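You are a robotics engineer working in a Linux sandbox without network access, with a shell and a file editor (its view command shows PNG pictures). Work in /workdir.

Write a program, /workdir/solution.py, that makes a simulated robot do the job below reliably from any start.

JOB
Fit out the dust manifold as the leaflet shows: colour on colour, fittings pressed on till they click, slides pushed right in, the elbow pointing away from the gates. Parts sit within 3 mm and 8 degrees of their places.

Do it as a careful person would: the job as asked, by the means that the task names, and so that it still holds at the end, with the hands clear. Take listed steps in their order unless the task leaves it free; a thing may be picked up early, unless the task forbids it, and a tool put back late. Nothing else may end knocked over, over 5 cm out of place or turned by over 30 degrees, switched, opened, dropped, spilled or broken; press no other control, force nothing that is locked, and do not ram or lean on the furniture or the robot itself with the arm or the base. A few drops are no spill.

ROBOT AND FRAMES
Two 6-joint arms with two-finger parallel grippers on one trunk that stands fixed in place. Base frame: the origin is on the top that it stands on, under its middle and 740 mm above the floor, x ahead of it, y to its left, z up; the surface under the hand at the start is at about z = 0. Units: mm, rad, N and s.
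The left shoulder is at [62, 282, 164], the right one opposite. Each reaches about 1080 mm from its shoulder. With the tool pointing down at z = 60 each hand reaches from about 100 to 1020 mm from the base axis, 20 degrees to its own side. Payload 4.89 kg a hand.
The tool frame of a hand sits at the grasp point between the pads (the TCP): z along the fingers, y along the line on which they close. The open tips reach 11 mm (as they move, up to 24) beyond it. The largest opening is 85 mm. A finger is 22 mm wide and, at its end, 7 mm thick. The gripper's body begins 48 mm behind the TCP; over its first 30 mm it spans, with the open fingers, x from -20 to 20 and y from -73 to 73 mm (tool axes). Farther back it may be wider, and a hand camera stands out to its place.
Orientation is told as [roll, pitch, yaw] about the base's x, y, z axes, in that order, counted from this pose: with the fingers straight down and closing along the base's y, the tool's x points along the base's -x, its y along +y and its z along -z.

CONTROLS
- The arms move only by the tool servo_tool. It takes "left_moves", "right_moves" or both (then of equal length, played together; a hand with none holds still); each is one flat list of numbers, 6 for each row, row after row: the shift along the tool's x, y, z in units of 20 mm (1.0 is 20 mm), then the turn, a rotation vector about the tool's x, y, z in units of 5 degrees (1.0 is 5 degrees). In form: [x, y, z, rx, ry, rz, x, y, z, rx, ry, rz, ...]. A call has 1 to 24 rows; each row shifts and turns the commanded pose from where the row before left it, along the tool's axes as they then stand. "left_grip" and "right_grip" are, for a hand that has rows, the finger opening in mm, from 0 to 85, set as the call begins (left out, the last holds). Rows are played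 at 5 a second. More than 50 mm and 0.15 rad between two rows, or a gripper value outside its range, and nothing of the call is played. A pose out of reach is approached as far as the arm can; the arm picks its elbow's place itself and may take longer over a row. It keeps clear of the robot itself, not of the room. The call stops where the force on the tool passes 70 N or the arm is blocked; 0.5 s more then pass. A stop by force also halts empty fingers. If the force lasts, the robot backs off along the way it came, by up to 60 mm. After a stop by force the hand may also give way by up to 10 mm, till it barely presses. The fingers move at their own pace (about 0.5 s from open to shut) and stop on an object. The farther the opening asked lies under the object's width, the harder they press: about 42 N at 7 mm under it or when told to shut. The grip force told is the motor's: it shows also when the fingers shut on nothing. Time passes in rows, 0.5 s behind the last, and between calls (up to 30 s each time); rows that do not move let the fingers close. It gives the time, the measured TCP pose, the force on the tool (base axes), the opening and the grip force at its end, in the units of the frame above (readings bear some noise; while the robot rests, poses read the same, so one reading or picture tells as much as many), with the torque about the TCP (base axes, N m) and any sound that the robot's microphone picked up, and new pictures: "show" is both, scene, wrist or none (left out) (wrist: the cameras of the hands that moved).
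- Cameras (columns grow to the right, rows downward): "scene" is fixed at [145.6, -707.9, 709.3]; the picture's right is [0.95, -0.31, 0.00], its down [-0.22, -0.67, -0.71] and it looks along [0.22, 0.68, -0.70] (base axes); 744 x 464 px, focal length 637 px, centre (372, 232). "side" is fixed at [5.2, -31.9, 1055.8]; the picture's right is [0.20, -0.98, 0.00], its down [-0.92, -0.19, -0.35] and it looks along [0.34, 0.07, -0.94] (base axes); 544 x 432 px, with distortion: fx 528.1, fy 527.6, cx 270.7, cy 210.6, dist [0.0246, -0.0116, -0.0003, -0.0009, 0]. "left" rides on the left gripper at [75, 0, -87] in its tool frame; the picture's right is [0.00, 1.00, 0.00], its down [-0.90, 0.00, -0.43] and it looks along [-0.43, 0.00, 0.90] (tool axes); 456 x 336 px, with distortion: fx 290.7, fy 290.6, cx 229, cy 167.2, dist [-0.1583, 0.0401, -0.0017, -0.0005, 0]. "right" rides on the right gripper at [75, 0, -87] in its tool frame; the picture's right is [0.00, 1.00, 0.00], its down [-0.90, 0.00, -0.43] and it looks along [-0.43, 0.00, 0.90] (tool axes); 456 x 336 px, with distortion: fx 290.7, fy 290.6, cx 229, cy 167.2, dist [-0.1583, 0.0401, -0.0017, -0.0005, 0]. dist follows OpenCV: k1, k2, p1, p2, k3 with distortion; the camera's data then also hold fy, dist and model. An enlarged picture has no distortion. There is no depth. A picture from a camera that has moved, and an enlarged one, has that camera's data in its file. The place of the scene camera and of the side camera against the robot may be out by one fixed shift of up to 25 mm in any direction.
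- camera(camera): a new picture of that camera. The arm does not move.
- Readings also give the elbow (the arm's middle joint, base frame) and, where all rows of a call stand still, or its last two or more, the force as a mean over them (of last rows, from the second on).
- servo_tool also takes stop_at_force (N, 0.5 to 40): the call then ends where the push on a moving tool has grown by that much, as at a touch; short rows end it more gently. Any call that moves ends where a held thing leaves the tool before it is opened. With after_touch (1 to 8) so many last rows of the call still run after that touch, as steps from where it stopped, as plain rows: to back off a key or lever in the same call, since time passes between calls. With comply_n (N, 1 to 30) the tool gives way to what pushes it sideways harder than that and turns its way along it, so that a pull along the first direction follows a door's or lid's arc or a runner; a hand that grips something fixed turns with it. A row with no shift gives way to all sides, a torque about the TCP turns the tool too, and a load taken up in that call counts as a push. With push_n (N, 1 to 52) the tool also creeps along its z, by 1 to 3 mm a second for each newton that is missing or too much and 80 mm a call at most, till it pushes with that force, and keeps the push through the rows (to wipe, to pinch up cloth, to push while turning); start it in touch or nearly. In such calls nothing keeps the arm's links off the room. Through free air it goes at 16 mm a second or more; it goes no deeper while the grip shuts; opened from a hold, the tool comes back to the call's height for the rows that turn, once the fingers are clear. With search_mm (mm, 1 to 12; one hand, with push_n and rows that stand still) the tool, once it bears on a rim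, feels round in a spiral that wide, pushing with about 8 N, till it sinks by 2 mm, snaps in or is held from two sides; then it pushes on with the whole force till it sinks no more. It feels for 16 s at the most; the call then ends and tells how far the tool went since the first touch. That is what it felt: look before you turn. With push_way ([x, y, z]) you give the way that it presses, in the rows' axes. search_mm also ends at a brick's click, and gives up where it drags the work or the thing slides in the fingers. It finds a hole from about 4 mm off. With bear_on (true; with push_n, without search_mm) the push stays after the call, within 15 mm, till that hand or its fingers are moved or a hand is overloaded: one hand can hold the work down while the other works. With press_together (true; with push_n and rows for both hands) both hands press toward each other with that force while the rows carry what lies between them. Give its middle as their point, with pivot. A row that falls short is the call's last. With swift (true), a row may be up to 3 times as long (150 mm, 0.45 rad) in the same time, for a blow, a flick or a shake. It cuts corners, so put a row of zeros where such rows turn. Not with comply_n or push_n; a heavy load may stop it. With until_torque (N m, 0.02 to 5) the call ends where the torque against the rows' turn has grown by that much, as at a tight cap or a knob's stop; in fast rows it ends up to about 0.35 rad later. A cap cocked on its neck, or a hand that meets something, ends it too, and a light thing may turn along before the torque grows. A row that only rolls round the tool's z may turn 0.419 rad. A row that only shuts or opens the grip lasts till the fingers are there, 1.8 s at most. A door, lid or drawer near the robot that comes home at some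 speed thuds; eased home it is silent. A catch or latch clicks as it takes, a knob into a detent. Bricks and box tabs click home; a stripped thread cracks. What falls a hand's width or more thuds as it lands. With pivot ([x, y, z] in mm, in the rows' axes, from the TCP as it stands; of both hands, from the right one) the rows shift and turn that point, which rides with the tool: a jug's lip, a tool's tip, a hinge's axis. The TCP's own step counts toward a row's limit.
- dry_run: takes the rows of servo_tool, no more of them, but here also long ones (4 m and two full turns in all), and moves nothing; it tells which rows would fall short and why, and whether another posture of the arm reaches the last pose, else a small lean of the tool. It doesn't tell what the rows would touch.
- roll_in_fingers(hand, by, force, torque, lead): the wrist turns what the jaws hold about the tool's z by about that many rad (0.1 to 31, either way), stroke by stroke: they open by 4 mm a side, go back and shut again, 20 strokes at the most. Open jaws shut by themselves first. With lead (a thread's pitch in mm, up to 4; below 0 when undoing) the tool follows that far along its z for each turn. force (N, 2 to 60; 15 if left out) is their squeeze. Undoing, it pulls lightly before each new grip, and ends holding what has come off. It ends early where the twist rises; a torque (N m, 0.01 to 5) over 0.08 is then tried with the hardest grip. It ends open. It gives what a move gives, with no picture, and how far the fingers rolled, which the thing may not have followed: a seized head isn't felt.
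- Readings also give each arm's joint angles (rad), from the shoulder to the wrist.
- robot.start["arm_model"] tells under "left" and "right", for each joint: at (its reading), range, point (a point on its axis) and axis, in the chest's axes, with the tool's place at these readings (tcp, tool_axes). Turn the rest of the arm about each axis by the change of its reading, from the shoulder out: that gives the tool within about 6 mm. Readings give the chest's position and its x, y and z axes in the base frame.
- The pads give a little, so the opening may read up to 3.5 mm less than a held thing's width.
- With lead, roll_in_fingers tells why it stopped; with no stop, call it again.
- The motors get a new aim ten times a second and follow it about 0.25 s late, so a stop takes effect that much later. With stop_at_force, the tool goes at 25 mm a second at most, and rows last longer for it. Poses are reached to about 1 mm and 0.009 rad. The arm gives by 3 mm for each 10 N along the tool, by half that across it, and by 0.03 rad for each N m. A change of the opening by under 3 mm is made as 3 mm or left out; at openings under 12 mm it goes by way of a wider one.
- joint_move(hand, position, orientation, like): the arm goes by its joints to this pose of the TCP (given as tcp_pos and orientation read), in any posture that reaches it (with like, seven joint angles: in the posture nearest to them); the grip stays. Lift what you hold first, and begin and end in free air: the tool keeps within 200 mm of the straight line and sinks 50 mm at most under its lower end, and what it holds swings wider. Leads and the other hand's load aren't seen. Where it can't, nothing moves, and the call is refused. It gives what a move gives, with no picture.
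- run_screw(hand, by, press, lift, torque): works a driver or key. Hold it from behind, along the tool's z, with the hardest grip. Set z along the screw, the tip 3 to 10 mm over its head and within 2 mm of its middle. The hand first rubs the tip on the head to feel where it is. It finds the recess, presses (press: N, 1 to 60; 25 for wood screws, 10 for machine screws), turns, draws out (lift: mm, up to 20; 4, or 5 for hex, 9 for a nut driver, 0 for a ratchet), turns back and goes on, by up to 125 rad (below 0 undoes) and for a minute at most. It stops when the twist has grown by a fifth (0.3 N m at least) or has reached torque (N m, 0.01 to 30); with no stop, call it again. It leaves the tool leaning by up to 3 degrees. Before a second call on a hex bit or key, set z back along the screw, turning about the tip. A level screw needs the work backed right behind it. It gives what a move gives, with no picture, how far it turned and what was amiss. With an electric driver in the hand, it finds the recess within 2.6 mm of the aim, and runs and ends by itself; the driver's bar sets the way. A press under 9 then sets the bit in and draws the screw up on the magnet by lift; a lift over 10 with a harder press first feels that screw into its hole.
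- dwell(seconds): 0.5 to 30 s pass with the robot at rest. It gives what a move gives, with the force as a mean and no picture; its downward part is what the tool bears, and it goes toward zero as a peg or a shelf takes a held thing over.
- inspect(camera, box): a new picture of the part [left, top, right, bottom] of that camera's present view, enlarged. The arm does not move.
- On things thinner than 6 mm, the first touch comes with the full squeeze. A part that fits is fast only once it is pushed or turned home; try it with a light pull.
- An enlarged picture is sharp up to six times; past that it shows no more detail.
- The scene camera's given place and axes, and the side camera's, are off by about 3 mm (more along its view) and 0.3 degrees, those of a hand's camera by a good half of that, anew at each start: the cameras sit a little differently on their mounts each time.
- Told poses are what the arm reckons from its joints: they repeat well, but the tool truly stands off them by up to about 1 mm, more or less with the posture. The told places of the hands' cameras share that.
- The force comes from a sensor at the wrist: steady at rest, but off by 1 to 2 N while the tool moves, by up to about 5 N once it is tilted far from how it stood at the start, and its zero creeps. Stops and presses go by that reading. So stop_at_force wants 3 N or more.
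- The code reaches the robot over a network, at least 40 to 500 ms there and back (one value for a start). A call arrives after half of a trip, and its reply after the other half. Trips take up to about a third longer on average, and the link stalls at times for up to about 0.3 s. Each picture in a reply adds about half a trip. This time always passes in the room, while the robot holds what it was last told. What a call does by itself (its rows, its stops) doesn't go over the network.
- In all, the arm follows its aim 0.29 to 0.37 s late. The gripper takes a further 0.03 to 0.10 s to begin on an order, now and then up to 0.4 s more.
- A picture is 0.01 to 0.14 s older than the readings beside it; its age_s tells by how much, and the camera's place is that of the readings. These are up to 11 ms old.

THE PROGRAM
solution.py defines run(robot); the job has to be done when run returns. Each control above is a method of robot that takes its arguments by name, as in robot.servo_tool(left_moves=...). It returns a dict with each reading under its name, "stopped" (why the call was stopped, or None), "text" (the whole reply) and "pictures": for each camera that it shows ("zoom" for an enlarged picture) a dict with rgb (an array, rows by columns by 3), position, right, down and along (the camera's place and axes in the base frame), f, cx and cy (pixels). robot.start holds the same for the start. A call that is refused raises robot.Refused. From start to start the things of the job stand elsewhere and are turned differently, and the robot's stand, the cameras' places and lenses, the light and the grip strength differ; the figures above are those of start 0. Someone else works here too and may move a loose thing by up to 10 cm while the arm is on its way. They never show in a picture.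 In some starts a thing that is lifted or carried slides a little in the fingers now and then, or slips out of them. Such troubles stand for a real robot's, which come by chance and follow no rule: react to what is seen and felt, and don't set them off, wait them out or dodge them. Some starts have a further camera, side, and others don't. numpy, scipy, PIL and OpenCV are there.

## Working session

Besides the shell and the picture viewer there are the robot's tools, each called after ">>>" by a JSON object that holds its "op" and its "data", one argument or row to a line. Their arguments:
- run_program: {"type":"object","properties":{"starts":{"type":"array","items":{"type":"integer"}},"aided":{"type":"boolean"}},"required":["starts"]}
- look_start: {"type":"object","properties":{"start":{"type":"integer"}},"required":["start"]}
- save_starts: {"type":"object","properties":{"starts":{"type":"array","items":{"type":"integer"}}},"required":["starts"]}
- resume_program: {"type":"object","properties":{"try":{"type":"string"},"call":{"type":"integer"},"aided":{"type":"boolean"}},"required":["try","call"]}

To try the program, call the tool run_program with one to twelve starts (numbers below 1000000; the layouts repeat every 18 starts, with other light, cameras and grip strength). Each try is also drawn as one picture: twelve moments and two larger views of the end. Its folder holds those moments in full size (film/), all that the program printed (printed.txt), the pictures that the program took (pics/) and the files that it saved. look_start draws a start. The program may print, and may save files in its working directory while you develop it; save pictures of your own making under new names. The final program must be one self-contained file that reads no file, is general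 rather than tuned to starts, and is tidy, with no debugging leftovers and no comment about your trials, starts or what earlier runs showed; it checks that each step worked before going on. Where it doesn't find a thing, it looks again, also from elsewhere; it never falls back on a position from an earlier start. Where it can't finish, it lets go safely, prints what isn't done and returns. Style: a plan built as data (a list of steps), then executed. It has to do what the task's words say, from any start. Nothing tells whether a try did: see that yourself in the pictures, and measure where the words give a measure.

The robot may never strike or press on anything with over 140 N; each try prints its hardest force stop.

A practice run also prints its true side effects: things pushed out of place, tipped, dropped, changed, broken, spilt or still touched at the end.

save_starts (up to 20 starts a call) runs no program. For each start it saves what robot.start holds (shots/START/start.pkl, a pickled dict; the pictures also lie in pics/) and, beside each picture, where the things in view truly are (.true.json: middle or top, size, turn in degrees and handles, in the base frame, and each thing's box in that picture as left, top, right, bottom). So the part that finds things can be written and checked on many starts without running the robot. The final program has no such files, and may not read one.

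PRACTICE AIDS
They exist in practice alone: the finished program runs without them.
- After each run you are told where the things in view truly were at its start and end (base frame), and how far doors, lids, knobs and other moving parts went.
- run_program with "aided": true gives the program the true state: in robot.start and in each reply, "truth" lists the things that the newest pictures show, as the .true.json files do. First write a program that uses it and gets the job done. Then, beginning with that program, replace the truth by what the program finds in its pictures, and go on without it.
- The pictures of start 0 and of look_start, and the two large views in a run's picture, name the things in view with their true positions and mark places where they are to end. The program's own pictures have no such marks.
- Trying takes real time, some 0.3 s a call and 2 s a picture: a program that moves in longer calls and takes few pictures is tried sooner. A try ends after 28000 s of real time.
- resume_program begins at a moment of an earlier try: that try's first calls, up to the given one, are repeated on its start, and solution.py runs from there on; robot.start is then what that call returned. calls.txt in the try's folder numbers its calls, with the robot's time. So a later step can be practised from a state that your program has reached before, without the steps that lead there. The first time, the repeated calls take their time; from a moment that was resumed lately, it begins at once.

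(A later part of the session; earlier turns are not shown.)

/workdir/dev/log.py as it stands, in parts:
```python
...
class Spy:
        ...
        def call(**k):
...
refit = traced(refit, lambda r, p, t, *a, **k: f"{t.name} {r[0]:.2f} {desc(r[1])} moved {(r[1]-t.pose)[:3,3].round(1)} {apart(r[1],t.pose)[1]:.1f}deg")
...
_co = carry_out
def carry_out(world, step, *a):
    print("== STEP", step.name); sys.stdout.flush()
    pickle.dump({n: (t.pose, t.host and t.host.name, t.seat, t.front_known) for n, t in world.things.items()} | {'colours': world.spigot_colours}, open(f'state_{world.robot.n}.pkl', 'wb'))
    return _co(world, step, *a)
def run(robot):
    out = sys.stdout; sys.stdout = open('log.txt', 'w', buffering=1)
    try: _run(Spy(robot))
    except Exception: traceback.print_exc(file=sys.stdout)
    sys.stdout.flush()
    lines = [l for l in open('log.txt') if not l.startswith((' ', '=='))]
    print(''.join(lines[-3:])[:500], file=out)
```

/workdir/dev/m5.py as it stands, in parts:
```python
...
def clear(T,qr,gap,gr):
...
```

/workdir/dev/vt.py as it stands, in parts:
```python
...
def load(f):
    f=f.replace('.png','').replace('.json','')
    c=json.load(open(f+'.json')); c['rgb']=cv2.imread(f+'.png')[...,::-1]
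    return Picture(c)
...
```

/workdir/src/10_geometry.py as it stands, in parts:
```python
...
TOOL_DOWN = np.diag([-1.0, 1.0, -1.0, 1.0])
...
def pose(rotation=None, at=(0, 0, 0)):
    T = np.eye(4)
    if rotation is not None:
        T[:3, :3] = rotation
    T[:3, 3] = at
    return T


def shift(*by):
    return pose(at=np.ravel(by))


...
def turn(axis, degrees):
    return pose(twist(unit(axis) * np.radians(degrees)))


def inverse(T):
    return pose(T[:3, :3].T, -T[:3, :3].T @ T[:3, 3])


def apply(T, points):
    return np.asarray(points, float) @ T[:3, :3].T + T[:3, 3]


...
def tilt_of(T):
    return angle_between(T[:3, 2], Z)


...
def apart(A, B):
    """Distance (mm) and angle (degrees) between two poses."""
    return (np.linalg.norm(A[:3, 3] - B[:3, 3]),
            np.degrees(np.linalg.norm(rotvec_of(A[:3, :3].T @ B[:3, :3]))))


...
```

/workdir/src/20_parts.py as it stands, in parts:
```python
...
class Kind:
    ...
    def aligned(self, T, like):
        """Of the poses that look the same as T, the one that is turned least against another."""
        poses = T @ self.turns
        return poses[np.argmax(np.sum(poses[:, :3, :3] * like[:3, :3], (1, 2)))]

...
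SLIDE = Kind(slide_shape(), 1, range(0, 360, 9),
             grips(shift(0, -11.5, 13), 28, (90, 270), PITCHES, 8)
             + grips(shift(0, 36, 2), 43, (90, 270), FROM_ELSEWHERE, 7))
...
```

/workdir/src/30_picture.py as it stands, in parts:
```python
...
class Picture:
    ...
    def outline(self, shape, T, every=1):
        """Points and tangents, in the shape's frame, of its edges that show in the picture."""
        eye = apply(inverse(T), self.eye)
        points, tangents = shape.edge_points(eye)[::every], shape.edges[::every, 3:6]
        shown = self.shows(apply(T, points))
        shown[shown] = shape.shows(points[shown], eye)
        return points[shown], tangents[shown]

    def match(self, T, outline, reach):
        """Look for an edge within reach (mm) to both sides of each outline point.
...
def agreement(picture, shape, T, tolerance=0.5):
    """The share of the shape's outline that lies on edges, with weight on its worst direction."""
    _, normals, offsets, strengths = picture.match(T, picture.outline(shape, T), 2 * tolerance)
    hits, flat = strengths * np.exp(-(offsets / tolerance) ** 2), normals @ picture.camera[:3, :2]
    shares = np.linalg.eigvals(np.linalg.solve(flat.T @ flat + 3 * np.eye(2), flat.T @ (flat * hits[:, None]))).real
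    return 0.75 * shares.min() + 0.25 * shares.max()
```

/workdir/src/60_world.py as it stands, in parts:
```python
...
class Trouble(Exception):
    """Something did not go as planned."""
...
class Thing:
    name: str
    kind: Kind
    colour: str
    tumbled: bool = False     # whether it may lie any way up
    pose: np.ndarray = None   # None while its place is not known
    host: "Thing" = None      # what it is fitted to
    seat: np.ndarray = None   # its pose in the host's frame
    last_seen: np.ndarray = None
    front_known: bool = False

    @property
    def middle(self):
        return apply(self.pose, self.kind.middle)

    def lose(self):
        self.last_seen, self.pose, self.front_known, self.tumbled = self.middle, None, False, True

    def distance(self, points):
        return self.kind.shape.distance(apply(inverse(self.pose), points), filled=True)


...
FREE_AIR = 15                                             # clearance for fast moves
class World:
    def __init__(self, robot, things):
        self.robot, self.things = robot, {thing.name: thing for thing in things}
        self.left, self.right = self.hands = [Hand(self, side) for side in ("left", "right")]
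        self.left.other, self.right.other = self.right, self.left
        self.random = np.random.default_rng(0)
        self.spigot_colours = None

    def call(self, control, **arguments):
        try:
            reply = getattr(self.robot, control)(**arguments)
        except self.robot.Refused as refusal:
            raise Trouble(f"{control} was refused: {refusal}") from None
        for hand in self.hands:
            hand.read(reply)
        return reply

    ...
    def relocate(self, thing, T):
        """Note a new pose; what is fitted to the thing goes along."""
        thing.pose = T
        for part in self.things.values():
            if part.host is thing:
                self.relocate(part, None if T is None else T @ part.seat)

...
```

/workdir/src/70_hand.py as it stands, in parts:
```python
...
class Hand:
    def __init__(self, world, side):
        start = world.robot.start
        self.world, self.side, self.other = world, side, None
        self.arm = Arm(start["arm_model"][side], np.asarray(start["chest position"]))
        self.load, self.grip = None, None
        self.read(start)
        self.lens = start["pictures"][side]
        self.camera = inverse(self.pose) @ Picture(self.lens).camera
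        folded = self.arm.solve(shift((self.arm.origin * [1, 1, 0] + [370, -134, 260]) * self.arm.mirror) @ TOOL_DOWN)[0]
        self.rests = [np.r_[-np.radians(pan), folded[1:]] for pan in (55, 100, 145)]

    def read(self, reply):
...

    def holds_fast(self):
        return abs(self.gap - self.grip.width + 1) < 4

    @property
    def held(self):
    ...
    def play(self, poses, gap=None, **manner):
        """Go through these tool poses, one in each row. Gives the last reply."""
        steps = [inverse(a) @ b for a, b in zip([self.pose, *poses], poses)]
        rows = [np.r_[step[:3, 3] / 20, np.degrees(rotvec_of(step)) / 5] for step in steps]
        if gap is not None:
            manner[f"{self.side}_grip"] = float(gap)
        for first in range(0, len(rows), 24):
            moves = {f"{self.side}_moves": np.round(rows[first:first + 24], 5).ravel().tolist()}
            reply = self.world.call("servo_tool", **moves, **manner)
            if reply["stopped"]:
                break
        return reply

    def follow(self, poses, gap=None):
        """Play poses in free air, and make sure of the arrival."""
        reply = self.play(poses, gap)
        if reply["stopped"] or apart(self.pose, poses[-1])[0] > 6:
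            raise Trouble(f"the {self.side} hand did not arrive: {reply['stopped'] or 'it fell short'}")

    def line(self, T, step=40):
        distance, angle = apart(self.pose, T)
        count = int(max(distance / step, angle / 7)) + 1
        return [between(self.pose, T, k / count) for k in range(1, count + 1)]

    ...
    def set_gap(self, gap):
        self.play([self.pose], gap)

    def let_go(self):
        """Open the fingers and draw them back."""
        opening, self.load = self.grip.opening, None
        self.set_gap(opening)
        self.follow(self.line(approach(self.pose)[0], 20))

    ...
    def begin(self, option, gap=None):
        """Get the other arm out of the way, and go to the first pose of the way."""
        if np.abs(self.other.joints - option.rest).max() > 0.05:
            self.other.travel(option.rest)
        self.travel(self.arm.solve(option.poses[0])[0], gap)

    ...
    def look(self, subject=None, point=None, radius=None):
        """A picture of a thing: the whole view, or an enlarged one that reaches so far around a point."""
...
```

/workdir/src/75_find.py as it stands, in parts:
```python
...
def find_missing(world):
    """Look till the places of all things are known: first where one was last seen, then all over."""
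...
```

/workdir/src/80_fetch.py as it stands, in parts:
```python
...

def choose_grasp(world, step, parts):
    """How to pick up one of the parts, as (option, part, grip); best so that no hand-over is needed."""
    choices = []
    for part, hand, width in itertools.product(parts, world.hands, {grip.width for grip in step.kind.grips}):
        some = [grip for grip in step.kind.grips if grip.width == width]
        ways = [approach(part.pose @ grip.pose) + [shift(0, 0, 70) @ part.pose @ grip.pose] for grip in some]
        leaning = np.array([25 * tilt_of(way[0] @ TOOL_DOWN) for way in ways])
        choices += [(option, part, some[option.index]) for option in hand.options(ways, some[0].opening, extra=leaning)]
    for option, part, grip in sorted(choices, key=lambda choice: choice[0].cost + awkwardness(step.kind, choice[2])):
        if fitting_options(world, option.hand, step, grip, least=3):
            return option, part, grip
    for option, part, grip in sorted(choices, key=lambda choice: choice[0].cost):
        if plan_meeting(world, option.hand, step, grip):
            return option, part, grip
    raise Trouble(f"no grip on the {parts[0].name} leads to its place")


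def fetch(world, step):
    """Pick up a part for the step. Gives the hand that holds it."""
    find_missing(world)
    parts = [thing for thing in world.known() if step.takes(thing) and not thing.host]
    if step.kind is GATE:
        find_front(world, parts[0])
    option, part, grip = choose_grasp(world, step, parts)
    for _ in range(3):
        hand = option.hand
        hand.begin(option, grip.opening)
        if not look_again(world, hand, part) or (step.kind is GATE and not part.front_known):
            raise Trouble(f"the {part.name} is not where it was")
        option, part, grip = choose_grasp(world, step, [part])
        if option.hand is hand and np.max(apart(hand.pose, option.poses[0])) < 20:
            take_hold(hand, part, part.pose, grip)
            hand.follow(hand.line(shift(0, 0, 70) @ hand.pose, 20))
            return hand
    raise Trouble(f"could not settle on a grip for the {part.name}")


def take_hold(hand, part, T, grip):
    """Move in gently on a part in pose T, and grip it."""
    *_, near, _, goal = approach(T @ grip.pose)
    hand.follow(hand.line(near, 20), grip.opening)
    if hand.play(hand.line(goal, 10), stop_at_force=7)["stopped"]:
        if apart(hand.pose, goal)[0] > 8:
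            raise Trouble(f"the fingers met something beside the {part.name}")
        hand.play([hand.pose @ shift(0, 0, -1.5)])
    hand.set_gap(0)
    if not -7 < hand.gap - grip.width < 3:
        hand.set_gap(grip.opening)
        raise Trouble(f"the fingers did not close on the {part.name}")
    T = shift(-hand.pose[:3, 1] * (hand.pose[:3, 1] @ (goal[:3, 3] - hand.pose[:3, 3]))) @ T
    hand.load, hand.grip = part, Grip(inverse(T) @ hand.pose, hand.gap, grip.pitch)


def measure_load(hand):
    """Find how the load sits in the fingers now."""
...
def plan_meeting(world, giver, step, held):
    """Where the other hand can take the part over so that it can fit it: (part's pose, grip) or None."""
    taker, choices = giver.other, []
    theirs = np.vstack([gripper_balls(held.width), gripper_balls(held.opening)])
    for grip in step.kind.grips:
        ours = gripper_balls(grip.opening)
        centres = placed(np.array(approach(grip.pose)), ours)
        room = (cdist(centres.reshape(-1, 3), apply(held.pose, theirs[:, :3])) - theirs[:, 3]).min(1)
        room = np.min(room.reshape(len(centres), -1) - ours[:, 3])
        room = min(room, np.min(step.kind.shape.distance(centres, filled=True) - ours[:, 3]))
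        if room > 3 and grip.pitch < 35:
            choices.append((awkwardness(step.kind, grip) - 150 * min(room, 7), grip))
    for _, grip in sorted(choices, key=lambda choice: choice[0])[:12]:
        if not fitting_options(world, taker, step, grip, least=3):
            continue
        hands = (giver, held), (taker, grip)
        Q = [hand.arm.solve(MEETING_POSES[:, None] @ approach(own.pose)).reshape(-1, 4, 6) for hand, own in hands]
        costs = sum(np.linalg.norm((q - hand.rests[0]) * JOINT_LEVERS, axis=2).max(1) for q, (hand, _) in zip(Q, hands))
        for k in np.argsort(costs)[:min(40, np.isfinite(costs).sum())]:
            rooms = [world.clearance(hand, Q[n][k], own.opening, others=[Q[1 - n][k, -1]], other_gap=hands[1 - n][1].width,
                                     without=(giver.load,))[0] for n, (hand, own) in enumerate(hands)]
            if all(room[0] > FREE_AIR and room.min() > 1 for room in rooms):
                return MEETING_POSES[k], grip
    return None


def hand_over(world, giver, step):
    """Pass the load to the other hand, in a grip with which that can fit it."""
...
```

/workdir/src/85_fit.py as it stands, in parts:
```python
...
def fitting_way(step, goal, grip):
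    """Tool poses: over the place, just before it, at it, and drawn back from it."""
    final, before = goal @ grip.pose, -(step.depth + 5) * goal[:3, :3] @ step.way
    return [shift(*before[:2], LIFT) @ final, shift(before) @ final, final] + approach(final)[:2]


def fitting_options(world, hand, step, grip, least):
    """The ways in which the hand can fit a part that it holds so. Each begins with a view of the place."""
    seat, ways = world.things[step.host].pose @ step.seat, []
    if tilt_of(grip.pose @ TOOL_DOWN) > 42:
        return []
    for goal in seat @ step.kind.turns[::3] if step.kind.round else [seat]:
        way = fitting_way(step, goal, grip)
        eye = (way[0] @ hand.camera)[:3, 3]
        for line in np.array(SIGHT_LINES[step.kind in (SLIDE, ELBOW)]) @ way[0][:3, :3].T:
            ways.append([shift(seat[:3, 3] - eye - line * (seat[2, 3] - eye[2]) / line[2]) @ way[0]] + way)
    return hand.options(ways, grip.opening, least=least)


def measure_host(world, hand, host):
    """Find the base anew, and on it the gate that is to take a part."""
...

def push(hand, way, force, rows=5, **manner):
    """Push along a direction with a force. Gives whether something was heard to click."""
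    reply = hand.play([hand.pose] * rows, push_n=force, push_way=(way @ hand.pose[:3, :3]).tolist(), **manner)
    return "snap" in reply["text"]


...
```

View /workdir/tmp/a.png

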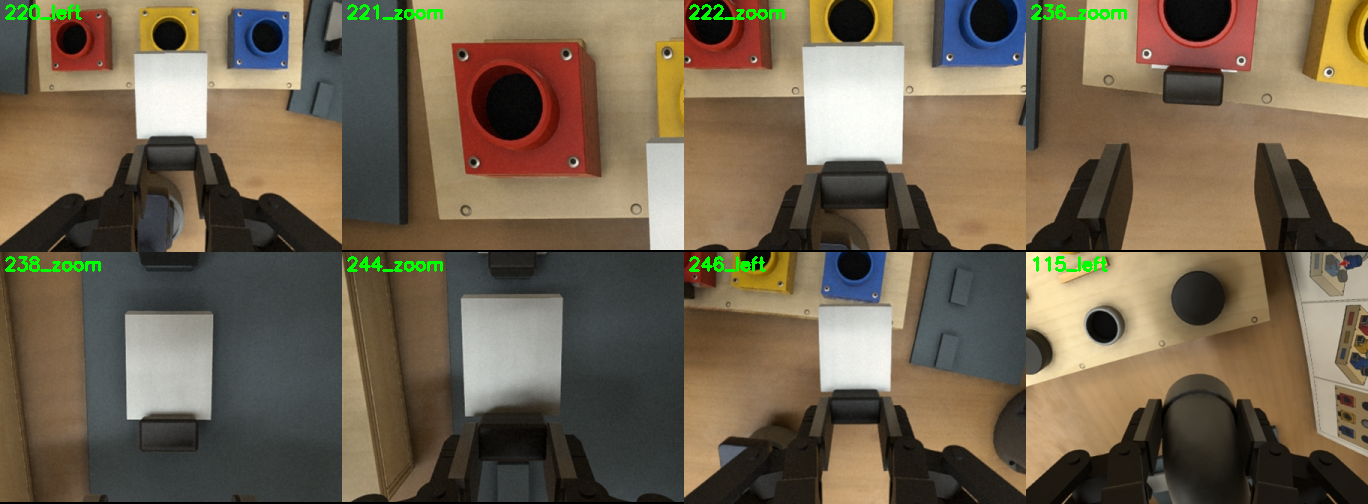

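```bash
cd /workdir && grep "#191" runs/014_start1/log.txt | cut -c140-700; sed -n '/== STEP elbow/,/#94/p' runs/014_start1/log.txt | sed 's/_moves//' | cut -c1-170; grep "refit: base" runs/014_start1/log.txt runs/014_start10/log.txt | cut -c1-140; grep -n "Trouble\|refit" runs/014_start10/log.txt | tail -4 | cut -c1-150
```

```text
, -1.0, -0.3] gap 27.9 [the left tool went since the first touch: [7.8, 1.1, 3.1], heard: pop, stopped in row 5 (left hand): it sank and bears again, or is held from two sides; the commanded pose is now the measured one]
== STEP elbow
 > plan_meeting: [270.   0. 230.] yaw -44.2 tilt 48.8 pitch 0 (0.2s)
 > choose_grasp: elbow right pitch 90 w 44 cost 1621 [15. -4.  9.] yaw 165.0 tilt 90.0 (0.7s)
   #69 t121.7 {right: 10} -> [338.2, -394.6, 115.6] [0.033, -0.08, -3.056] F[0.2, 0.0, 0.2] gap 56.5 
   #70 pic32 inspect {'camera': 'right', 'box': [102, 12, 388, 223]}
 > recognise: elbow 0.66 [ 325.2 -398.    35.4] yaw -59.3 tilt 95.6 (0.5s)
 > refit: elbow 0.65 [ 325.2 -398.    35.4] yaw -59.5 tilt 95.5 moved [1.1 0.1 0.6] 2.0deg (0.0s)
 > plan_meeting: [270.   0. 230.] yaw -44.2 tilt 48.8 pitch 0 (0.2s)
 > choose_grasp: elbow right pitch 90 w 44 cost 981 [15. -4.  9.] yaw 165.0 tilt 90.0 (0.7s)
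   #71 t124.8 {right: 2, right_grip: 57.0} -> [339.3, -393.3, 89.8] [0.063, -0.098, -3.051] F[0.2, 0.0, 0.0] gap 56.5 
   #72 t127.3 {right: 5, stop_at_force: 7} -> [335.2, -395.9, 50.1] [0.063, -0.098, -3.051] F[0.2, -0.3, -0.5] gap 56.5 
   #73 t129.2 {right: 1, right_grip: 0.0} -> [335.2, -395.9, 50.2] [0.065, -0.096, -3.051] F[0.1, -0.1, -0.2] gap 44.1 
   #74 t131.0 {right: 4} -> [335.8, -395.9, 120.3] [0.063, -0.096, -3.051] F[-0.7, -0.6, -1.1] gap 43.7 
   #75 pic33 inspect {'camera': 'right', 'box': [66, 26, 443, 304]}
 > refit: elbow 0.62 [ 326.4 -396.8  105.2] yaw -57.6 tilt 96.2 moved [ 0.7  1.  -0.2] 1.0deg (0.5s)
 > plan_meeting: [270.   0. 230.] yaw -39.8 tilt 55.6 pitch 0 (0.2s)
   #76 t136.8 {right: 19} -> [286.0, -7.3, 237.0] [-1.311, 0.611, -2.279] F[-2.9, -0.3, -2.5] gap 43.7 
   #77 pic34 inspect {'camera': 'right', 'box': [65, 24, 441, 301]}
 > refit: elbow 0.66 [271.7  -0.8 228.8] yaw -40.4 tilt 54.9 moved [ 0.6 -0.1 -1. ] 1.2deg (0.0s)
   #78 t138.6 {left: 1, left_grip: 57.0} -> [127.2, 806.8, 259.5] [0.0, 0.002, 1.754] F[0.9, -0.3, -0.5] gap 57.1 
   #79 t143.6 {left: 20} -> [350.7, 94.6, 269.0] [0.018, 0.955, 0.874] F[1.8, 1.2, -3.1] gap 57.1 
   #80 pic35 inspect {'camera': 'left', 'box': [86, 11, 364, 216]}
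 > refit: elbow 0.74 [268.3   0.5 231.6] yaw -40.9 tilt 56.8 moved [-3.5  1.5  2.3] 2.2deg (0.1s)
   #81 t145.4 {left: 2, left_grip: 57.0} -> [339.1, 80.5, 255.4] [0.055, 0.989, 0.908] F[1.6, 1.4, -2.7] gap 57.1 
   #82 t147.9 {left: 4, stop_at_force: 7} -> [316.2, 56.3, 233.3] [0.057, 0.989, 0.908] F[1.6, 1.7, -2.8] gap 57.1 
   #83 t149.2 {left: 1, left_grip: 0.0} -> [316.5, 56.5, 233.6] [0.054, 0.988, 0.902] F[3.2, 1.4, -2.8] gap 38.9 
   #84 t150.5 {right: 1, right_grip: 57.1} -> [285.8, -7.2, 237.4] [-1.311, 0.611, -2.281] F[-3.7, -0.6, -1.8] gap 57.1 
   #85 t152.2 {right: 4} -> [327.5, -55.3, 251.1] [-1.311, 0.611, -2.283] F[-3.0, 0.1, -2.2] gap 57.1 
   #86 pic36 inspect {'camera': 'left', 'box': [54, 22, 404, 280]}
 > refit: elbow 0.71 [267.    1.2 231.4] yaw -41.1 tilt 55.7 moved [-0.2  0.4 -0.1] 1.1deg (0.1s)
   #87 t157.0 {right: 17} -> [382.6, -645.9, 258.2] [0.009, 0.002, -0.961] F[-0.1, -0.4, 0.4] gap 57.1 
   #88 t160.0 {left: 10} -> [329.9, 90.5, 214.7] [0.005, 0.017, 0.079] F[0.6, -0.1, -0.5] gap 38.9 
   #89 pic37 camera {'camera': 'left'}
 > refit: base 0.69 [257.6 -16.3   2.7] yaw -86.3 tilt 0.0 moved [-2.7 -3.1  0.4] 0.2deg (0.1s)
   #90 pic38 inspect {'camera': 'left', 'box': [55, 21, 406, 279]}
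 > refit: elbow 0.67 [290.2  87.6 153.2] yaw -85.8 tilt 0.3 moved [ 0.  -0.4  0.6] 0.4deg (0.0s)
   #91 t162.8 {left: 4} -> [344.7, -11.3, 213.9] [0.009, 0.016, 0.07] F[0.8, 0.9, -0.3] gap 38.9 
   #92 t164.6 {left: 4} -> [345.2, -10.9, 142.9] [0.01, 0.019, 0.07] F[0.6, 0.0, 0.0] gap 38.9 
   #93 t165.7 {left: 1} -> [345.2, -11.0, 143.2] [0.01, 0.019, 0.07] F[0.6, -0.2, 0.0] gap 38.9 
   #94 t168.6 {left: 10, push_n: 8, push_way: [-0.02, -0.01, 1.0]} -> [345.8, -10.8, 127.2] [0.009, 0.023, 0.07] F[1.6, 1.4, 7.9] gap 38.9 
runs/014_start1/log.txt: > refit: base 0.64 [258.6 -14.7   2.8] yaw -86.0 tilt 0.0 moved [-1.9  1.2  2.8] 0.0deg (0.6s)
runs/014_start1/log.txt: > refit: base 0.65 [260.3 -13.2   2.3] yaw -86.1 tilt 0.0 moved [ 1.7  1.5 -0.5] 0.1deg (0.1s)
runs/014_start1/log.txt: > refit: base 0.69 [257.6 -16.3   2.7] yaw -86.3 tilt 0.0 moved [-2.7 -3.1  0.4] 0.2deg (0.1s)
runs/014_start1/log.txt: > refit: base 0.69 [259.1 -17.4   2.1] yaw -86.3 tilt 0.0 moved [ 1.6 -1.1 -0.6] 0.0deg (0.0s)
runs/014_start1/log.txt: > refit: base 0.60 [258.9 -17.6   1.9] yaw -86.3 tilt 0.0 moved [-0.2 -0.2 -0.1] 0.0deg (0.3s)
runs/014_start1/log.txt: > refit: base 0.56 [257.1 -15.8   1.7] yaw -86.2 tilt 0.0 moved [-1.8  1.8 -0.2] 0.1deg (0.3s)
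runs/014_start1/log.txt: > refit: base 0.81 [259.6 -15.7   2.2] yaw -86.3 tilt 0.0 moved [2.4 0.1 0.5] 0.1deg (0.1s)
runs/014_start1/log.txt: > refit: base 0.19 [263.7 -18.7  -5.8] yaw -93.9 tilt 0.0 moved [ 4.1 -2.9 -8. ] 7.5deg (0.2s)
runs/014_start10/log.txt: > refit: base 0.79 [269.5  53.4  -1.4] yaw 175.3 tilt 0.0 moved [-0.1 -1.  -1.4] 0.0deg (0.1s)
runs/014_start10/log.txt: > refit: base 0.65 [269.1  53.6  -0.4] yaw 175.3 tilt 0.0 moved [-0.5  0.2  0.9] 0.0deg (0.1s)
runs/014_start10/log.txt: > refit: base 0.47 [269.   55.3   3.6] yaw 175.2 tilt 0.0 moved [-0.1  1.7  4.1] 0.1deg (0.4s)
169: > refit: elbow 0.72 [336.9   1.9 263.2] yaw -63.0 tilt 63.4 moved [ 0.3 -0.5 -1. ] 0.5deg (0.0s)
173: > refit: base 0.47 [269.   55.3   3.6] yaw 175.2 tilt 0.0 moved [-0.1  1.7  4.1] 0.1deg (0.4s)
190:    raise Trouble("the base is not where it was")
191:<run_path>.Trouble: the base is not where it was
```

```bash
cd /workdir
python3 - <<'E'
p='src/30_picture.py'; s=open(p).read()
s=s.replace('''    _, normals, offsets, strengths = picture.match(T, picture.outline(shape, T), 2 * tolerance)
''','''    tolerance = max(tolerance, 1.1 * np.linalg.norm(T[:3, 3] - picture.eye) / picture.f)
    _, normals, offsets, strengths = picture.match(T, picture.outline(shape, T), 2 * tolerance)
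''')
open(p,'w').write(s)

p='src/60_world.py'; s=open(p).read()
s=s.replace('''        self.spigot_colours = None

''','''        self.spigot_colours = None
        self.heard = ""          # the sounds since this was last cleared
        self.failed_grips = []   # tool poses at which the fingers got no hold

''')
s=s.replace('''        for hand in self.hands:
            hand.read(reply)
''','''        self.heard += " ".join(line for line in reply["text"].splitlines() if line.startswith("heard"))
        for hand in self.hands:
            hand.read(reply)
''')
open(p,'w').write(s)

p='src/70_hand.py'; s=open(p).read()
s=s.replace('''    def holds_fast(self):
        return abs(self.gap - self.grip.width + 1) < 4

''','''    @property
    def has_dropped(self):
        return self.load is not None and self.gap < self.grip.width - 12

''')
s=s.replace('''            if reply["stopped"]:
                break
        return reply
''','''            if self.has_dropped:
                raise Trouble(f"the {self.load.name} slipped out of the fingers")
            if reply["stopped"]:
                break
        return reply
''')
s=s.replace('''    def let_go(self):''','''    def push(self, way, force, rows=5, **manner):
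        """Creep along a direction till the push, over the force felt in free air, is so strong."""
        force = np.clip(force - self.idle_force @ way, 1, 50)
        self.play([self.pose] * rows, push_n=float(force), push_way=(way @ self.pose[:3, :3]).tolist(), **manner)

    def let_go(self):''')
s=s.replace('''            raise Trouble(f"the {self.side} hand did not arrive: {reply['stopped'] or 'it fell short'}")
''','''            raise Trouble(f"the {self.side} hand did not arrive: {reply['stopped'] or 'it fell short'}")
        self.idle_force = np.clip(self.force, -3, 3)
''')
s=s.replace("        self.load, self.grip = None, None\n","        self.load, self.grip, self.idle_force = None, None, np.zeros(3)\n")
open(p,'w').write(s)

p='src/80_fetch.py'; s=open(p).read()
s=s.replace('''        leaning = np.array([25 * tilt_of(way[0] @ TOOL_DOWN) for way in ways])
        choices += [(option, part, some[option.index]) for option in hand.options(ways, some[0].opening, extra=leaning)]
''','''        extra = [25 * tilt_of(way[0] @ TOOL_DOWN) + 3000 * sum(max(apart(way[3], T)) < 25 for T in world.failed_grips)
                 for way in ways]
        choices += [(option, part, some[option.index]) for option in hand.options(ways, some[0].opening, extra=extra)]
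''')
s=s.replace('''        if apart(hand.pose, goal)[0] > 8:
''','''        if apart(hand.pose, goal)[0] > 8:
            hand.world.failed_grips.append(goal)
''')
s=s.replace('''        hand.set_gap(grip.opening)
        raise''','''        hand.world.failed_grips.append(goal)
        hand.set_gap(grip.opening)
        raise''')
s=s.replace("if room > 3 and grip.pitch < 35:","if room > 3 and can_push(grip):")
s=s.replace('''def choose_grasp(''','''def can_push(grip):
    """Whether a grip comes from above, and lies close enough to the part's axis to push it home."""
    return tilt_of(grip.pose @ TOOL_DOWN) < 42 and np.hypot(*apply(grip.pose, 16 * Z)[:2]) < 24


def choose_grasp(''')
s+='''

def put_down(world, hand):
    """Set the load down gently on a free spot of the table."""
    part, grip = hand.load, hand.grip
    level = grip.pose if can_push(grip) else TOOL_DOWN
    level = shift(0, 0, 22 - apply(level @ inverse(grip.pose), part.kind.points)[:, 2].min()) @ level
    spots = [shift(x, y, 0) @ turn(Z, yaw) @ level
             for x in range(220, 480, 60) for y in range(-480, 500, 60) for yaw in range(0, 360, 60)]
    ways = [[shift(0, 0, up) @ T for up in (90, 40, 0)] for T in spots]
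    options = hand.options(ways, grip.opening, hand.held, least=FREE_AIR)
    if not options:
        raise Trouble(f"no free spot for the {part.name}")
    hand.begin(options[0])
    hand.follow(hand.line(options[0].poses[1], 20))
    hand.play(hand.line(shift(0, 0, -30) @ options[0].poses[2], 4), stop_at_force=4)
    hand.let_go()
    part.lose()
'''
open(p,'w').write(s)

p='src/85_fit.py'; s=open(p).read()
s=s.replace("    if tilt_of(grip.pose @ TOOL_DOWN) > 42:\n","    if not can_push(grip):\n")
s=s[:s.index('def push(')]+'''def carry_to_place(world, hand, step, option):
    """Bring the load to just before its place. Gives the tool pose at which it will be home."""
    part, host = hand.load, world.things[step.host]
    hand.begin(option)
    measure_host(world, hand, host)
    measure_load(hand)
    goal = step.kind.aligned(host.pose @ step.seat, part.pose)
    above, before, final, *_ = way = fitting_way(step, goal, hand.grip)
    if not (can_push(hand.grip) and hand.options([way], hand.grip.opening, rests=[hand.other.joints], least=-2)):
        raise Trouble(f"the {part.name} has moved in the fingers")
    hand.follow(hand.line(above, 30))
    hand.follow(hand.line(before, 20))
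    hand.follow([before])
    return final


def press_on(world, hand, final):
    """Set the load on the spigot below it, and press till it clicks or begins to slide in the fingers."""
    start = hand.pose

    def height():
        return hand.pose[2, 3] - final[2, 3]

    hand.push(-Z, 8, rows=11)
    if height() > 5:
        hand.push(-Z, 10, search_mm=4)
    if height() > 5:
        hand.play(hand.line(start, 8))
        raise Trouble(f"the {hand.load.name} does not go on its spigot")
    for force in (16, 22, 28, 34):
        if "snap" not in world.heard and height() > -3:
            hand.push(-Z, force)
    hand.push(-Z, 2, rows=4)


def slide_in(hand, final):
    """Feel the blade into its slot and ease it home. The base is light, so no push may be hard."""
    start, axes = hand.pose, (final @ inverse(hand.grip.pose))[:3, :3]
    for side, up in ((0, 0), (0, 1.3), (0, -1.3), (1.4, 0), (-1.4, 0)):
        aside = shift(axes @ (side, 0, up))
        if side or up:
            hand.play(hand.line(aside @ start, 5))
        if not hand.play(hand.line(aside @ shift(axes @ (13 * Y)) @ start, 2), stop_at_force=3.5)["stopped"]:
            break
    else:
        hand.play(hand.line(start, 5))
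        raise Trouble(f"the {hand.load.name} does not enter its slot")
    remaining = axes[:, 1] @ (final - hand.pose)[:3, 3]
    hand.play(hand.line(shift(axes[:, 1] * (remaining - 4)) @ hand.pose, 4), comply_n=2.5, stop_at_force=6)
    hand.push(axes[:, 1], 4.5, rows=8)
    hand.push(axes[:, 1], 1, rows=2)


def offset_from_seat(hand, part):
    """How far a fitted part is seen to stand out of its seat, along the way that it went in."""
    picture = hand.look(part, part.middle, 62)
    score, T = refit(picture, part)
    print(part.name, "heard", hand.world.heard, "score", round(score, 2), (inverse(part.pose) @ T)[:3, 3].round(1), np.round(apart(part.pose, T), 1))


def mount(world, hand, step, option):
    """Carry the load to its place and fit it."""
    part, host = hand.load, world.things[step.host]
    final = carry_to_place(world, hand, step, option)
    world.heard = ""
    if step.kind is SLIDE:
        slide_in(hand, final)
    else:
        press_on(world, hand, final)
    part.host, part.seat = host, inverse(host.pose) @ final @ inverse(hand.grip.pose)
    hand.let_go()
    world.relocate(host, host.pose)
    offset_from_seat(hand, part)
'''
open(p,'w').write(s)

p='src/90_job.py'; s=open(p).read()
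a=s.index('def carry_out'); b=s.index('def run')
s=s[:a]+'''def attempt(world, step):
    find_missing(world)
    hand = next((hand for hand in world.hands if hand.load), None) or fetch(world, step)
    measure_load(hand)
    options = fitting_options(world, hand, step, hand.grip, least=0)
    if not options:
        hand = hand_over(world, hand, step)
        measure_load(hand)
        options = fitting_options(world, hand, step, hand.grip, least=-2)
    if not options:
        raise Trouble(f"the {hand.load.name} cannot be fitted as it is held")
    mount(world, hand, step, options[0])


def recover(world):
    """After trouble: note what has been dropped, and lift the hands clear."""
    world.call("dwell", seconds=1.5)
    for hand in world.hands:
        if hand.has_dropped:
            hand.load.lose()
            hand.load = None
        if hand.pose[2, 3] < 170:
            hand.play(hand.line(shift(0, 0, 60) @ hand.pose, 12), stop_at_force=15)


def carry_out(world, step):
    """Do one step, trying again when something goes wrong."""
    for tries in range(1, 6):
        try:
            return attempt(world, step)
        except Trouble as trouble:
            print(f"{step.name}: {trouble}")
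            recover(world)
    raise Trouble(f"gave up on the {step.name}")


'''+s[b:]
open(p,'w').write(s)
p='src/80_fetch.py'; s=open(p).read()
s=s.replace('''    find_missing(world)
    parts =''','''    parts =''')
open(p,'w').write(s)
p='dev/log.py'; s=open(p).read()
s=s.replace("print(''.join(lines[-3:])[:500], file=out)","print(''.join(l[:100] for l in lines if ': ' in l and ' heard ' not in l)[-400:], file=out)")
open(p,'w').write(s)
E
dev/build.sh dev/log.py
```

```text
1718 solution.py
```

>>> {"op": "run_program", "data": {
  "starts": [1,10,4,15]
}}

```text
start 1: the program ran to its end; ended at 629 s after 382 calls; force stops 0; side effects: none; picture: runs/015_start1/film.png
truly, at the start (base frame, mm): manifold base middle [261.0, -15.0, 37.0], turned -86.0 degrees; gate slide middle [186.0, -238.0, 29.0], turned -97.0 degrees; gate slide middle [274.0, -249.0, 29.0], turned -97.0 degrees; gate slide middle [361.0, -260.0, 29.0], turned -97.0 degrees; red blast gate middle [285.0, 225.0, 29.0], turned -94.0 degrees; red hose cuff middle [371.0, 342.0, 34.0], turned 79.0 degrees; yellow blast gate middle [394.0, 215.0, 29.0], turned 102.0 degrees; yellow hose cuff middle [107.0, 285.0, 25.0], turned 20.0 degrees; blue blast gate middle [163.0, 212.0, 29.0], turned 41.0 degrees; blue hose cuff middle [279.0, 359.0, 34.0], turned -13.0 degrees; outlet elbow middle [358.0, -406.0, 27.0], turned -62.0 degrees; blanking cap middle [200.0, -306.0, 18.0], turned -108.0 degrees; blanking cap middle [263.0, -339.0, 18.0], turned -97.0 degrees; leaflet middle [542.0, -13.0, 133.0], turned -90.0 degrees; slide board middle [269.0, -294.0, 9.0], turned -97.0 degrees; gate board middle [288.0, 270.0, 5.0], turned -94.0 degrees
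truly, at the end (base frame, mm): manifold base middle [262.0, -15.0, 37.0], turned -86.0 degrees; gate slide middle [210.0, 72.0, 90.0], turned -87.0 degrees; gate slide middle [216.0, -17.0, 90.0], turned -86.0 degrees; gate slide middle [221.0, -108.0, 90.0], turned -86.0 degrees; red blast gate middle [220.0, 73.0, 82.0], turned -86.0 degrees; red hose cuff middle [220.0, 73.0, 114.0], turned -4.0 degrees; yellow blast gate middle [226.0, -17.0, 82.0], turned -86.0 degrees; yellow hose cuff middle [226.0, -17.0, 114.0], turned 128.0 degrees; blue blast gate middle [231.0, -107.0, 82.0], turned -86.0 degrees; blue hose cuff middle [231.0, -107.0, 114.0], turned 3.0 degrees; outlet elbow middle [320.0, -11.0, 96.0], turned -86.0 degrees; blanking cap middle [315.0, -102.0, 71.0], turned -75.0 degrees; blanking cap middle [304.0, 78.0, 71.0], turned -19.0 degrees
slide in the yellow gate: the slide 3 does not enter its slot
slide in the yellow gate: the slide 3 does not enter its slot
slide in the yellow gate: the slide 3 does not enter its slot
slide in the yellow gate: the slide 3 does not enter its slot

start 10: the program ran to its end; ended at 531 s after 317 calls; force stops 0; side effects: none; picture: runs/015_start10/film.png
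truly, at the start (base frame, mm): manifold base middle [268.0, 53.0, 37.0], turned 175.0 degrees; gate slide middle [187.0, -265.0, 29.0], turned -90.0 degrees; gate slide middle [275.0, -265.0, 29.0], turned -90.0 degrees; gate slide middle [363.0, -265.0, 29.0], turned -90.0 degrees; red blast gate middle [275.0, 225.0, 29.0], turned -90.0 degrees; red hose cuff middle [412.0, 316.0, 31.0], turned 99.0 degrees; yellow blast gate middle [377.0, 242.0, 29.0], turned 17.0 degrees; yellow hose cuff middle [183.0, 329.0, 34.0], turned -156.0 degrees; blue blast gate middle [154.0, 225.0, 29.0], turned -165.0 degrees; blue hose cuff middle [272.0, 341.0, 34.0], turned -4.0 degrees; outlet elbow middle [416.0, -381.0, 23.0], turned -15.0 degrees; blanking cap middle [187.0, -355.0, 18.0], turned -90.0 degrees; blanking cap middle [266.0, -336.0, 18.0], turned 134.0 degrees; leaflet middle [555.0, -47.0, 133.0], turned -89.0 degrees; slide board middle [275.0, -310.0, 9.0], turned -90.0 degrees; gate board middle [275.0, 270.0, 5.0], turned -90.0 degrees
truly, at the end (base frame, mm): manifold base middle [268.0, 53.0, 37.0], turned 175.0 degrees; gate slide middle [361.0, 93.0, 90.0], turned 175.0 degrees; gate slide middle [182.0, 107.0, 90.0], turned 175.0 degrees; gate slide middle [271.0, 99.0, 90.0], turned 175.0 degrees; red blast gate middle [360.0, 82.0, 82.0], turned 175.0 degrees; red hose cuff middle [360.0, 82.0, 114.0], turned 56.0 degrees; yellow blast gate middle [271.0, 89.0, 82.0], turned 175.0 degrees; yellow hose cuff middle [271.0, 89.0, 114.0], turned 174.0 degrees; blue blast gate middle [181.0, 96.0, 82.0], turned 175.0 degrees; blue hose cuff middle [181.0, 96.0, 114.0], turned -41.0 degrees; outlet elbow middle [263.0, -5.0, 96.0], turned 175.0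 degrees; blanking cap middle [174.0, 13.0, 71.0], turned -24.0 degrees; blanking cap middle [354.0, -2.0, 71.0], turned 107.0 degrees; slide board middle [275.0, -310.0, 9.0], turned -90.0 degrees

start 4: the program ran to its end; ended at 816 s after 442 calls; force stops 0; side effects: none; picture: runs/015_start4/film.png
truly, at the start (base frame, mm): manifold base middle [342.0, -64.0, 37.0], turned -12.0 degrees; gate slide middle [295.0, -257.0, 29.0], turned -96.0 degrees; gate slide middle [383.0, -267.0, 29.0], turned -96.0 degrees; gate slide middle [470.0, -277.0, 29.0], turned -96.0 degrees; red blast gate middle [379.0, 161.0, 25.0], turned 11.0 degrees; red hose cuff middle [490.0, 378.0, 29.0], turned 52.0 degrees; yellow blast gate middle [463.0, 225.0, 29.0], turned -90.0 degrees; yellow hose cuff middle [201.0, 336.0, 25.0], turned -89.0 degrees; blue blast gate middle [283.0, 216.0, 29.0], turned 31.0 degrees; blue hose cuff middle [375.0, 315.0, 34.0], turned -90.0 degrees; outlet elbow middle [475.0, -387.0, 30.0], turned -161.0 degrees; blanking cap middle [286.0, -347.0, 18.0], turned -96.0 degrees; blanking cap middle [384.0, -349.0, 18.0], turned -47.0 degrees; gate board middle [375.0, 270.0, 5.0], turned -90.0 degrees; leaflet middle [640.0, -59.0, 133.0], turned -90.0 degrees; slide board middle [378.0, -312.0, 9.0], turned -96.0 degrees
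truly, at the end (base frame, mm): manifold base middle [342.0, -64.0, 37.0], turned -12.0 degrees; gate slide middle [295.0, -257.0, 29.0], turned -96.0 degrees; gate slide middle [383.0, -267.0, 29.0], turned -96.0 degrees; gate slide middle [470.0, -277.0, 29.0], turned -96.0 degrees; red blast gate middle [259.0, -62.0, 91.0], turned -2.0 degrees; red hose cuff middle [490.0, 378.0, 29.0], turned 52.0 degrees; yellow blast gate middle [463.0, 225.0, 29.0], turned -90.0 degrees; yellow hose cuff middle [201.0, 336.0, 25.0], turned -89.0 degrees; blue blast gate middle [283.0, 216.0, 29.0], turned 31.0 degrees; blue hose cuff middle [375.0, 315.0, 34.0], turned -90.0 degrees; outlet elbow middle [354.0, -7.0, 96.0], turned -13.0 degrees; blanking cap middle [440.0, -36.0, 71.0], turned -33.0 degrees; blanking cap middle [264.0, 1.0, 71.0], turned -18.0 degrees; slide board middle [378.0, -312.0, 9.0], turned -96.0 degrees
elbow: the elbow slipped out of the fingers
red gate: the red gate slipped out of the fingers
red gate: could not find the red gate
red gate: could not find the red gate
red gate: could not find the red gate
red gate: could not find the red gate
<run_path>.Trouble: gave up on the red gate

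start 15: the program ran to its end; ended at 141 s after 83 calls; force stops 0; side effects: duct elbow is still touched; picture: runs/015_start15/film.png
truly, at the start (base frame, mm): manifold base middle [304.0, -85.0, 37.0], turned -77.0 degrees; gate slide middle [187.0, -315.0, 29.0], turned -90.0 degrees; gate slide middle [275.0, -315.0, 29.0], turned -90.0 degrees; gate slide middle [363.0, -315.0, 29.0], turned -90.0 degrees; red blast gate middle [274.0, 188.0, 29.0], turned 32.0 degrees; red hose cuff middle [348.0, 282.0, 34.0], turned 145.0 degrees; yellow blast gate middle [396.0, 175.0, 29.0], turned 161.0 degrees; yellow hose cuff middle [-19.0, 185.0, 25.0], turned -87.0 degrees; blue blast gate middle [173.0, 148.0, 29.0], turned -178.0 degrees; blue hose cuff middle [275.0, 265.0, 34.0], turned -90.0 degrees; outlet elbow middle [439.0, -448.0, 25.0], turned 4.0 degrees; blanking cap middle [229.0, -386.0, 18.0], turned -53.0 degrees; blanking cap middle [316.0, -401.0, 18.0], turned 170.0 degrees; leaflet middle [542.0, -123.0, 133.0], turned -92.0 degrees; gate board middle [275.0, 220.0, 5.0], turned -90.0 degrees; slide board middle [275.0, -360.0, 9.0], turned -90.0 degrees
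truly, at the end (base frame, mm): manifold base middle [304.0, -85.0, 37.0], turned -77.0 degrees; gate slide middle [187.0, -315.0, 29.0], turned -90.0 degrees; gate slide middle [275.0, -315.0, 29.0], turned -90.0 degrees; gate slide middle [363.0, -315.0, 29.0], turned -90.0 degrees; red blast gate middle [274.0, 188.0, 29.0], turned 32.0 degrees; red hose cuff middle [348.0, 282.0, 34.0], turned 145.0 degrees; yellow blast gate middle [396.0, 175.0, 29.0], turned 161.0 degrees; yellow hose cuff middle [-19.0, 185.0, 25.0], turned -87.0 degrees; blue blast gate middle [173.0, 148.0, 29.0], turned -178.0 degrees; blue hose cuff middle [275.0, 265.0, 34.0], turned -90.0 degrees; outlet elbow middle [433.0, -448.0, 157.0], turned 1.0 degrees; blanking cap middle [229.0, -386.0, 18.0], turned -53.0 degrees; blanking cap middle [316.0, -401.0, 18.0], turned 170.0 degrees; slide board middle [275.0, -360.0, 9.0], turned -90.0 degrees; leaflet middle [542.0, -123.0, 133.0], turned -92.0 degrees
left cap: no way to pass the cap 1 on
left cap: no way to pass the cap 1 on
left cap: no way to pass the cap 1 on
left cap: no way to pass the cap 1 on
left cap: no way to pass the cap 1 on
<run_path>.Trouble: gave up on the left cap
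```

```bash
cd /workdir; for k in 1 10 4 15; do echo "--- $k"; grep -v "^ \|^==" runs/015_start$k/log.txt | cut -c1-130; done
```

```text
--- 1
cap 2 heard heard: snap score 0.69 [-0.4 -1.3 -1.1] [1.8 1.1]
cap 1 heard heard: snap score 0.7 [-0.3 -0.  -0.6] [0.7 0.6]
elbow heard heard: snap score 0.62 [-0.1  0.   0.9] [0.9 0.7]
red gate heard heard: snap score 0.82 [0.2 0.  0.4] [0.5 0.2]
yellow gate heard heard: snap score 0.82 [0.1 0.1 0.3] [0.3 0.2]
blue gate heard heard: snap score 0.73 [-0.1  0.   0.2] [0.2 0.2]
slide 1 heard  score 0.49 [-0.8 -0.5  3.8] [3.9 5.6]
slide in the yellow gate: the slide 3 does not enter its slot
slide in the yellow gate: the slide 3 does not enter its slot
slide in the yellow gate: the slide 3 does not enter its slot
slide in the yellow gate: the slide 3 does not enter its slot
slide 3 heard  score 0.79 [-0.1 -0.5 -1.4] [1.5 1.1]
slide 2 heard  score 0.59 [-6.8  1.1  3.1] [7.6 1.9]
red cuff heard heard: snap score 0.61 [ 0.3 -0.6 -1.5] [1.6 2.1]
yellow cuff heard heard: snap score 0.52 [-0.7 -1.5 -6.7] [6.9 5.1]
blue cuff heard heard: snap score 0.64 [ 0.  -0.  -0.6] [0.6 1.6]
--- 10
cap 2 heard heard: snap score 0.88 [-0.1 -0.2  3.6] [3.6 1.8]
cap 1 heard heard: snap score 0.77 [-0.2 -0.7 -0.5] [0.9 1. ]
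elbow heard heard: snap score 0.69 [-0.   0.3  1.6] [1.6 0.7]
red gate heard heard: snap score 0.84 [ 0.1 -0.   0.5] [0.5 0.2]
yellow gate heard heard: snap score 0.73 [0.1 0.1 0.2] [0.2 0.2]
blue gate heard heard: snap score 0.85 [0.3 0.1 0.1] [0.3 0.1]
slide 1 heard  score 0.8 [ 2.2 -0.6 -1. ] [2.4 5.2]
slide 3 heard  score 0.79 [ 0.7  0.2 -2.4] [2.5 1.7]
slide 2 heard  score 0.81 [-0.7 -0.1 -0.3] [0.8 0.4]
red cuff heard heard: snap score 0.71 [-0.   0.2 -0.6] [0.7 0.3]
yellow cuff heard heard: snap score 0.65 [-0.5  1.1 -0.9] [1.5 0.2]
blue cuff heard heard: snap score 0.55 [-0.3  0.8 -1.7] [1.9 1.5]
--- 4
cap 2 heard heard: snap score 0.69 [0.7 0.1 0.6] [0.9 3.7]
cap 1 heard heard: snap score 0.68 [0.2 0.3 0.5] [0.6 3.1]
elbow: the elbow slipped out of the fingers
elbow heard heard: snap score 0.71 [0.3 0.2 1.3] [1.4 1.1]
red gate: the red gate slipped out of the fingers
red gate: could not find the red gate
red gate: could not find the red gate
red gate: could not find the red gate
red gate: could not find the red gate
Traceback (most recent call last):
<run_path>.Trouble: gave up on the red gate
--- 15
left cap: no way to pass the cap 1 on
left cap: no way to pass the cap 1 on
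left cap: no way to pass the cap 1 on
left cap: no way to pass the cap 1 on
left cap: no way to pass the cap 1 on
Traceback (most recent call last):
<run_path>.Trouble: gave up on the left cap
```

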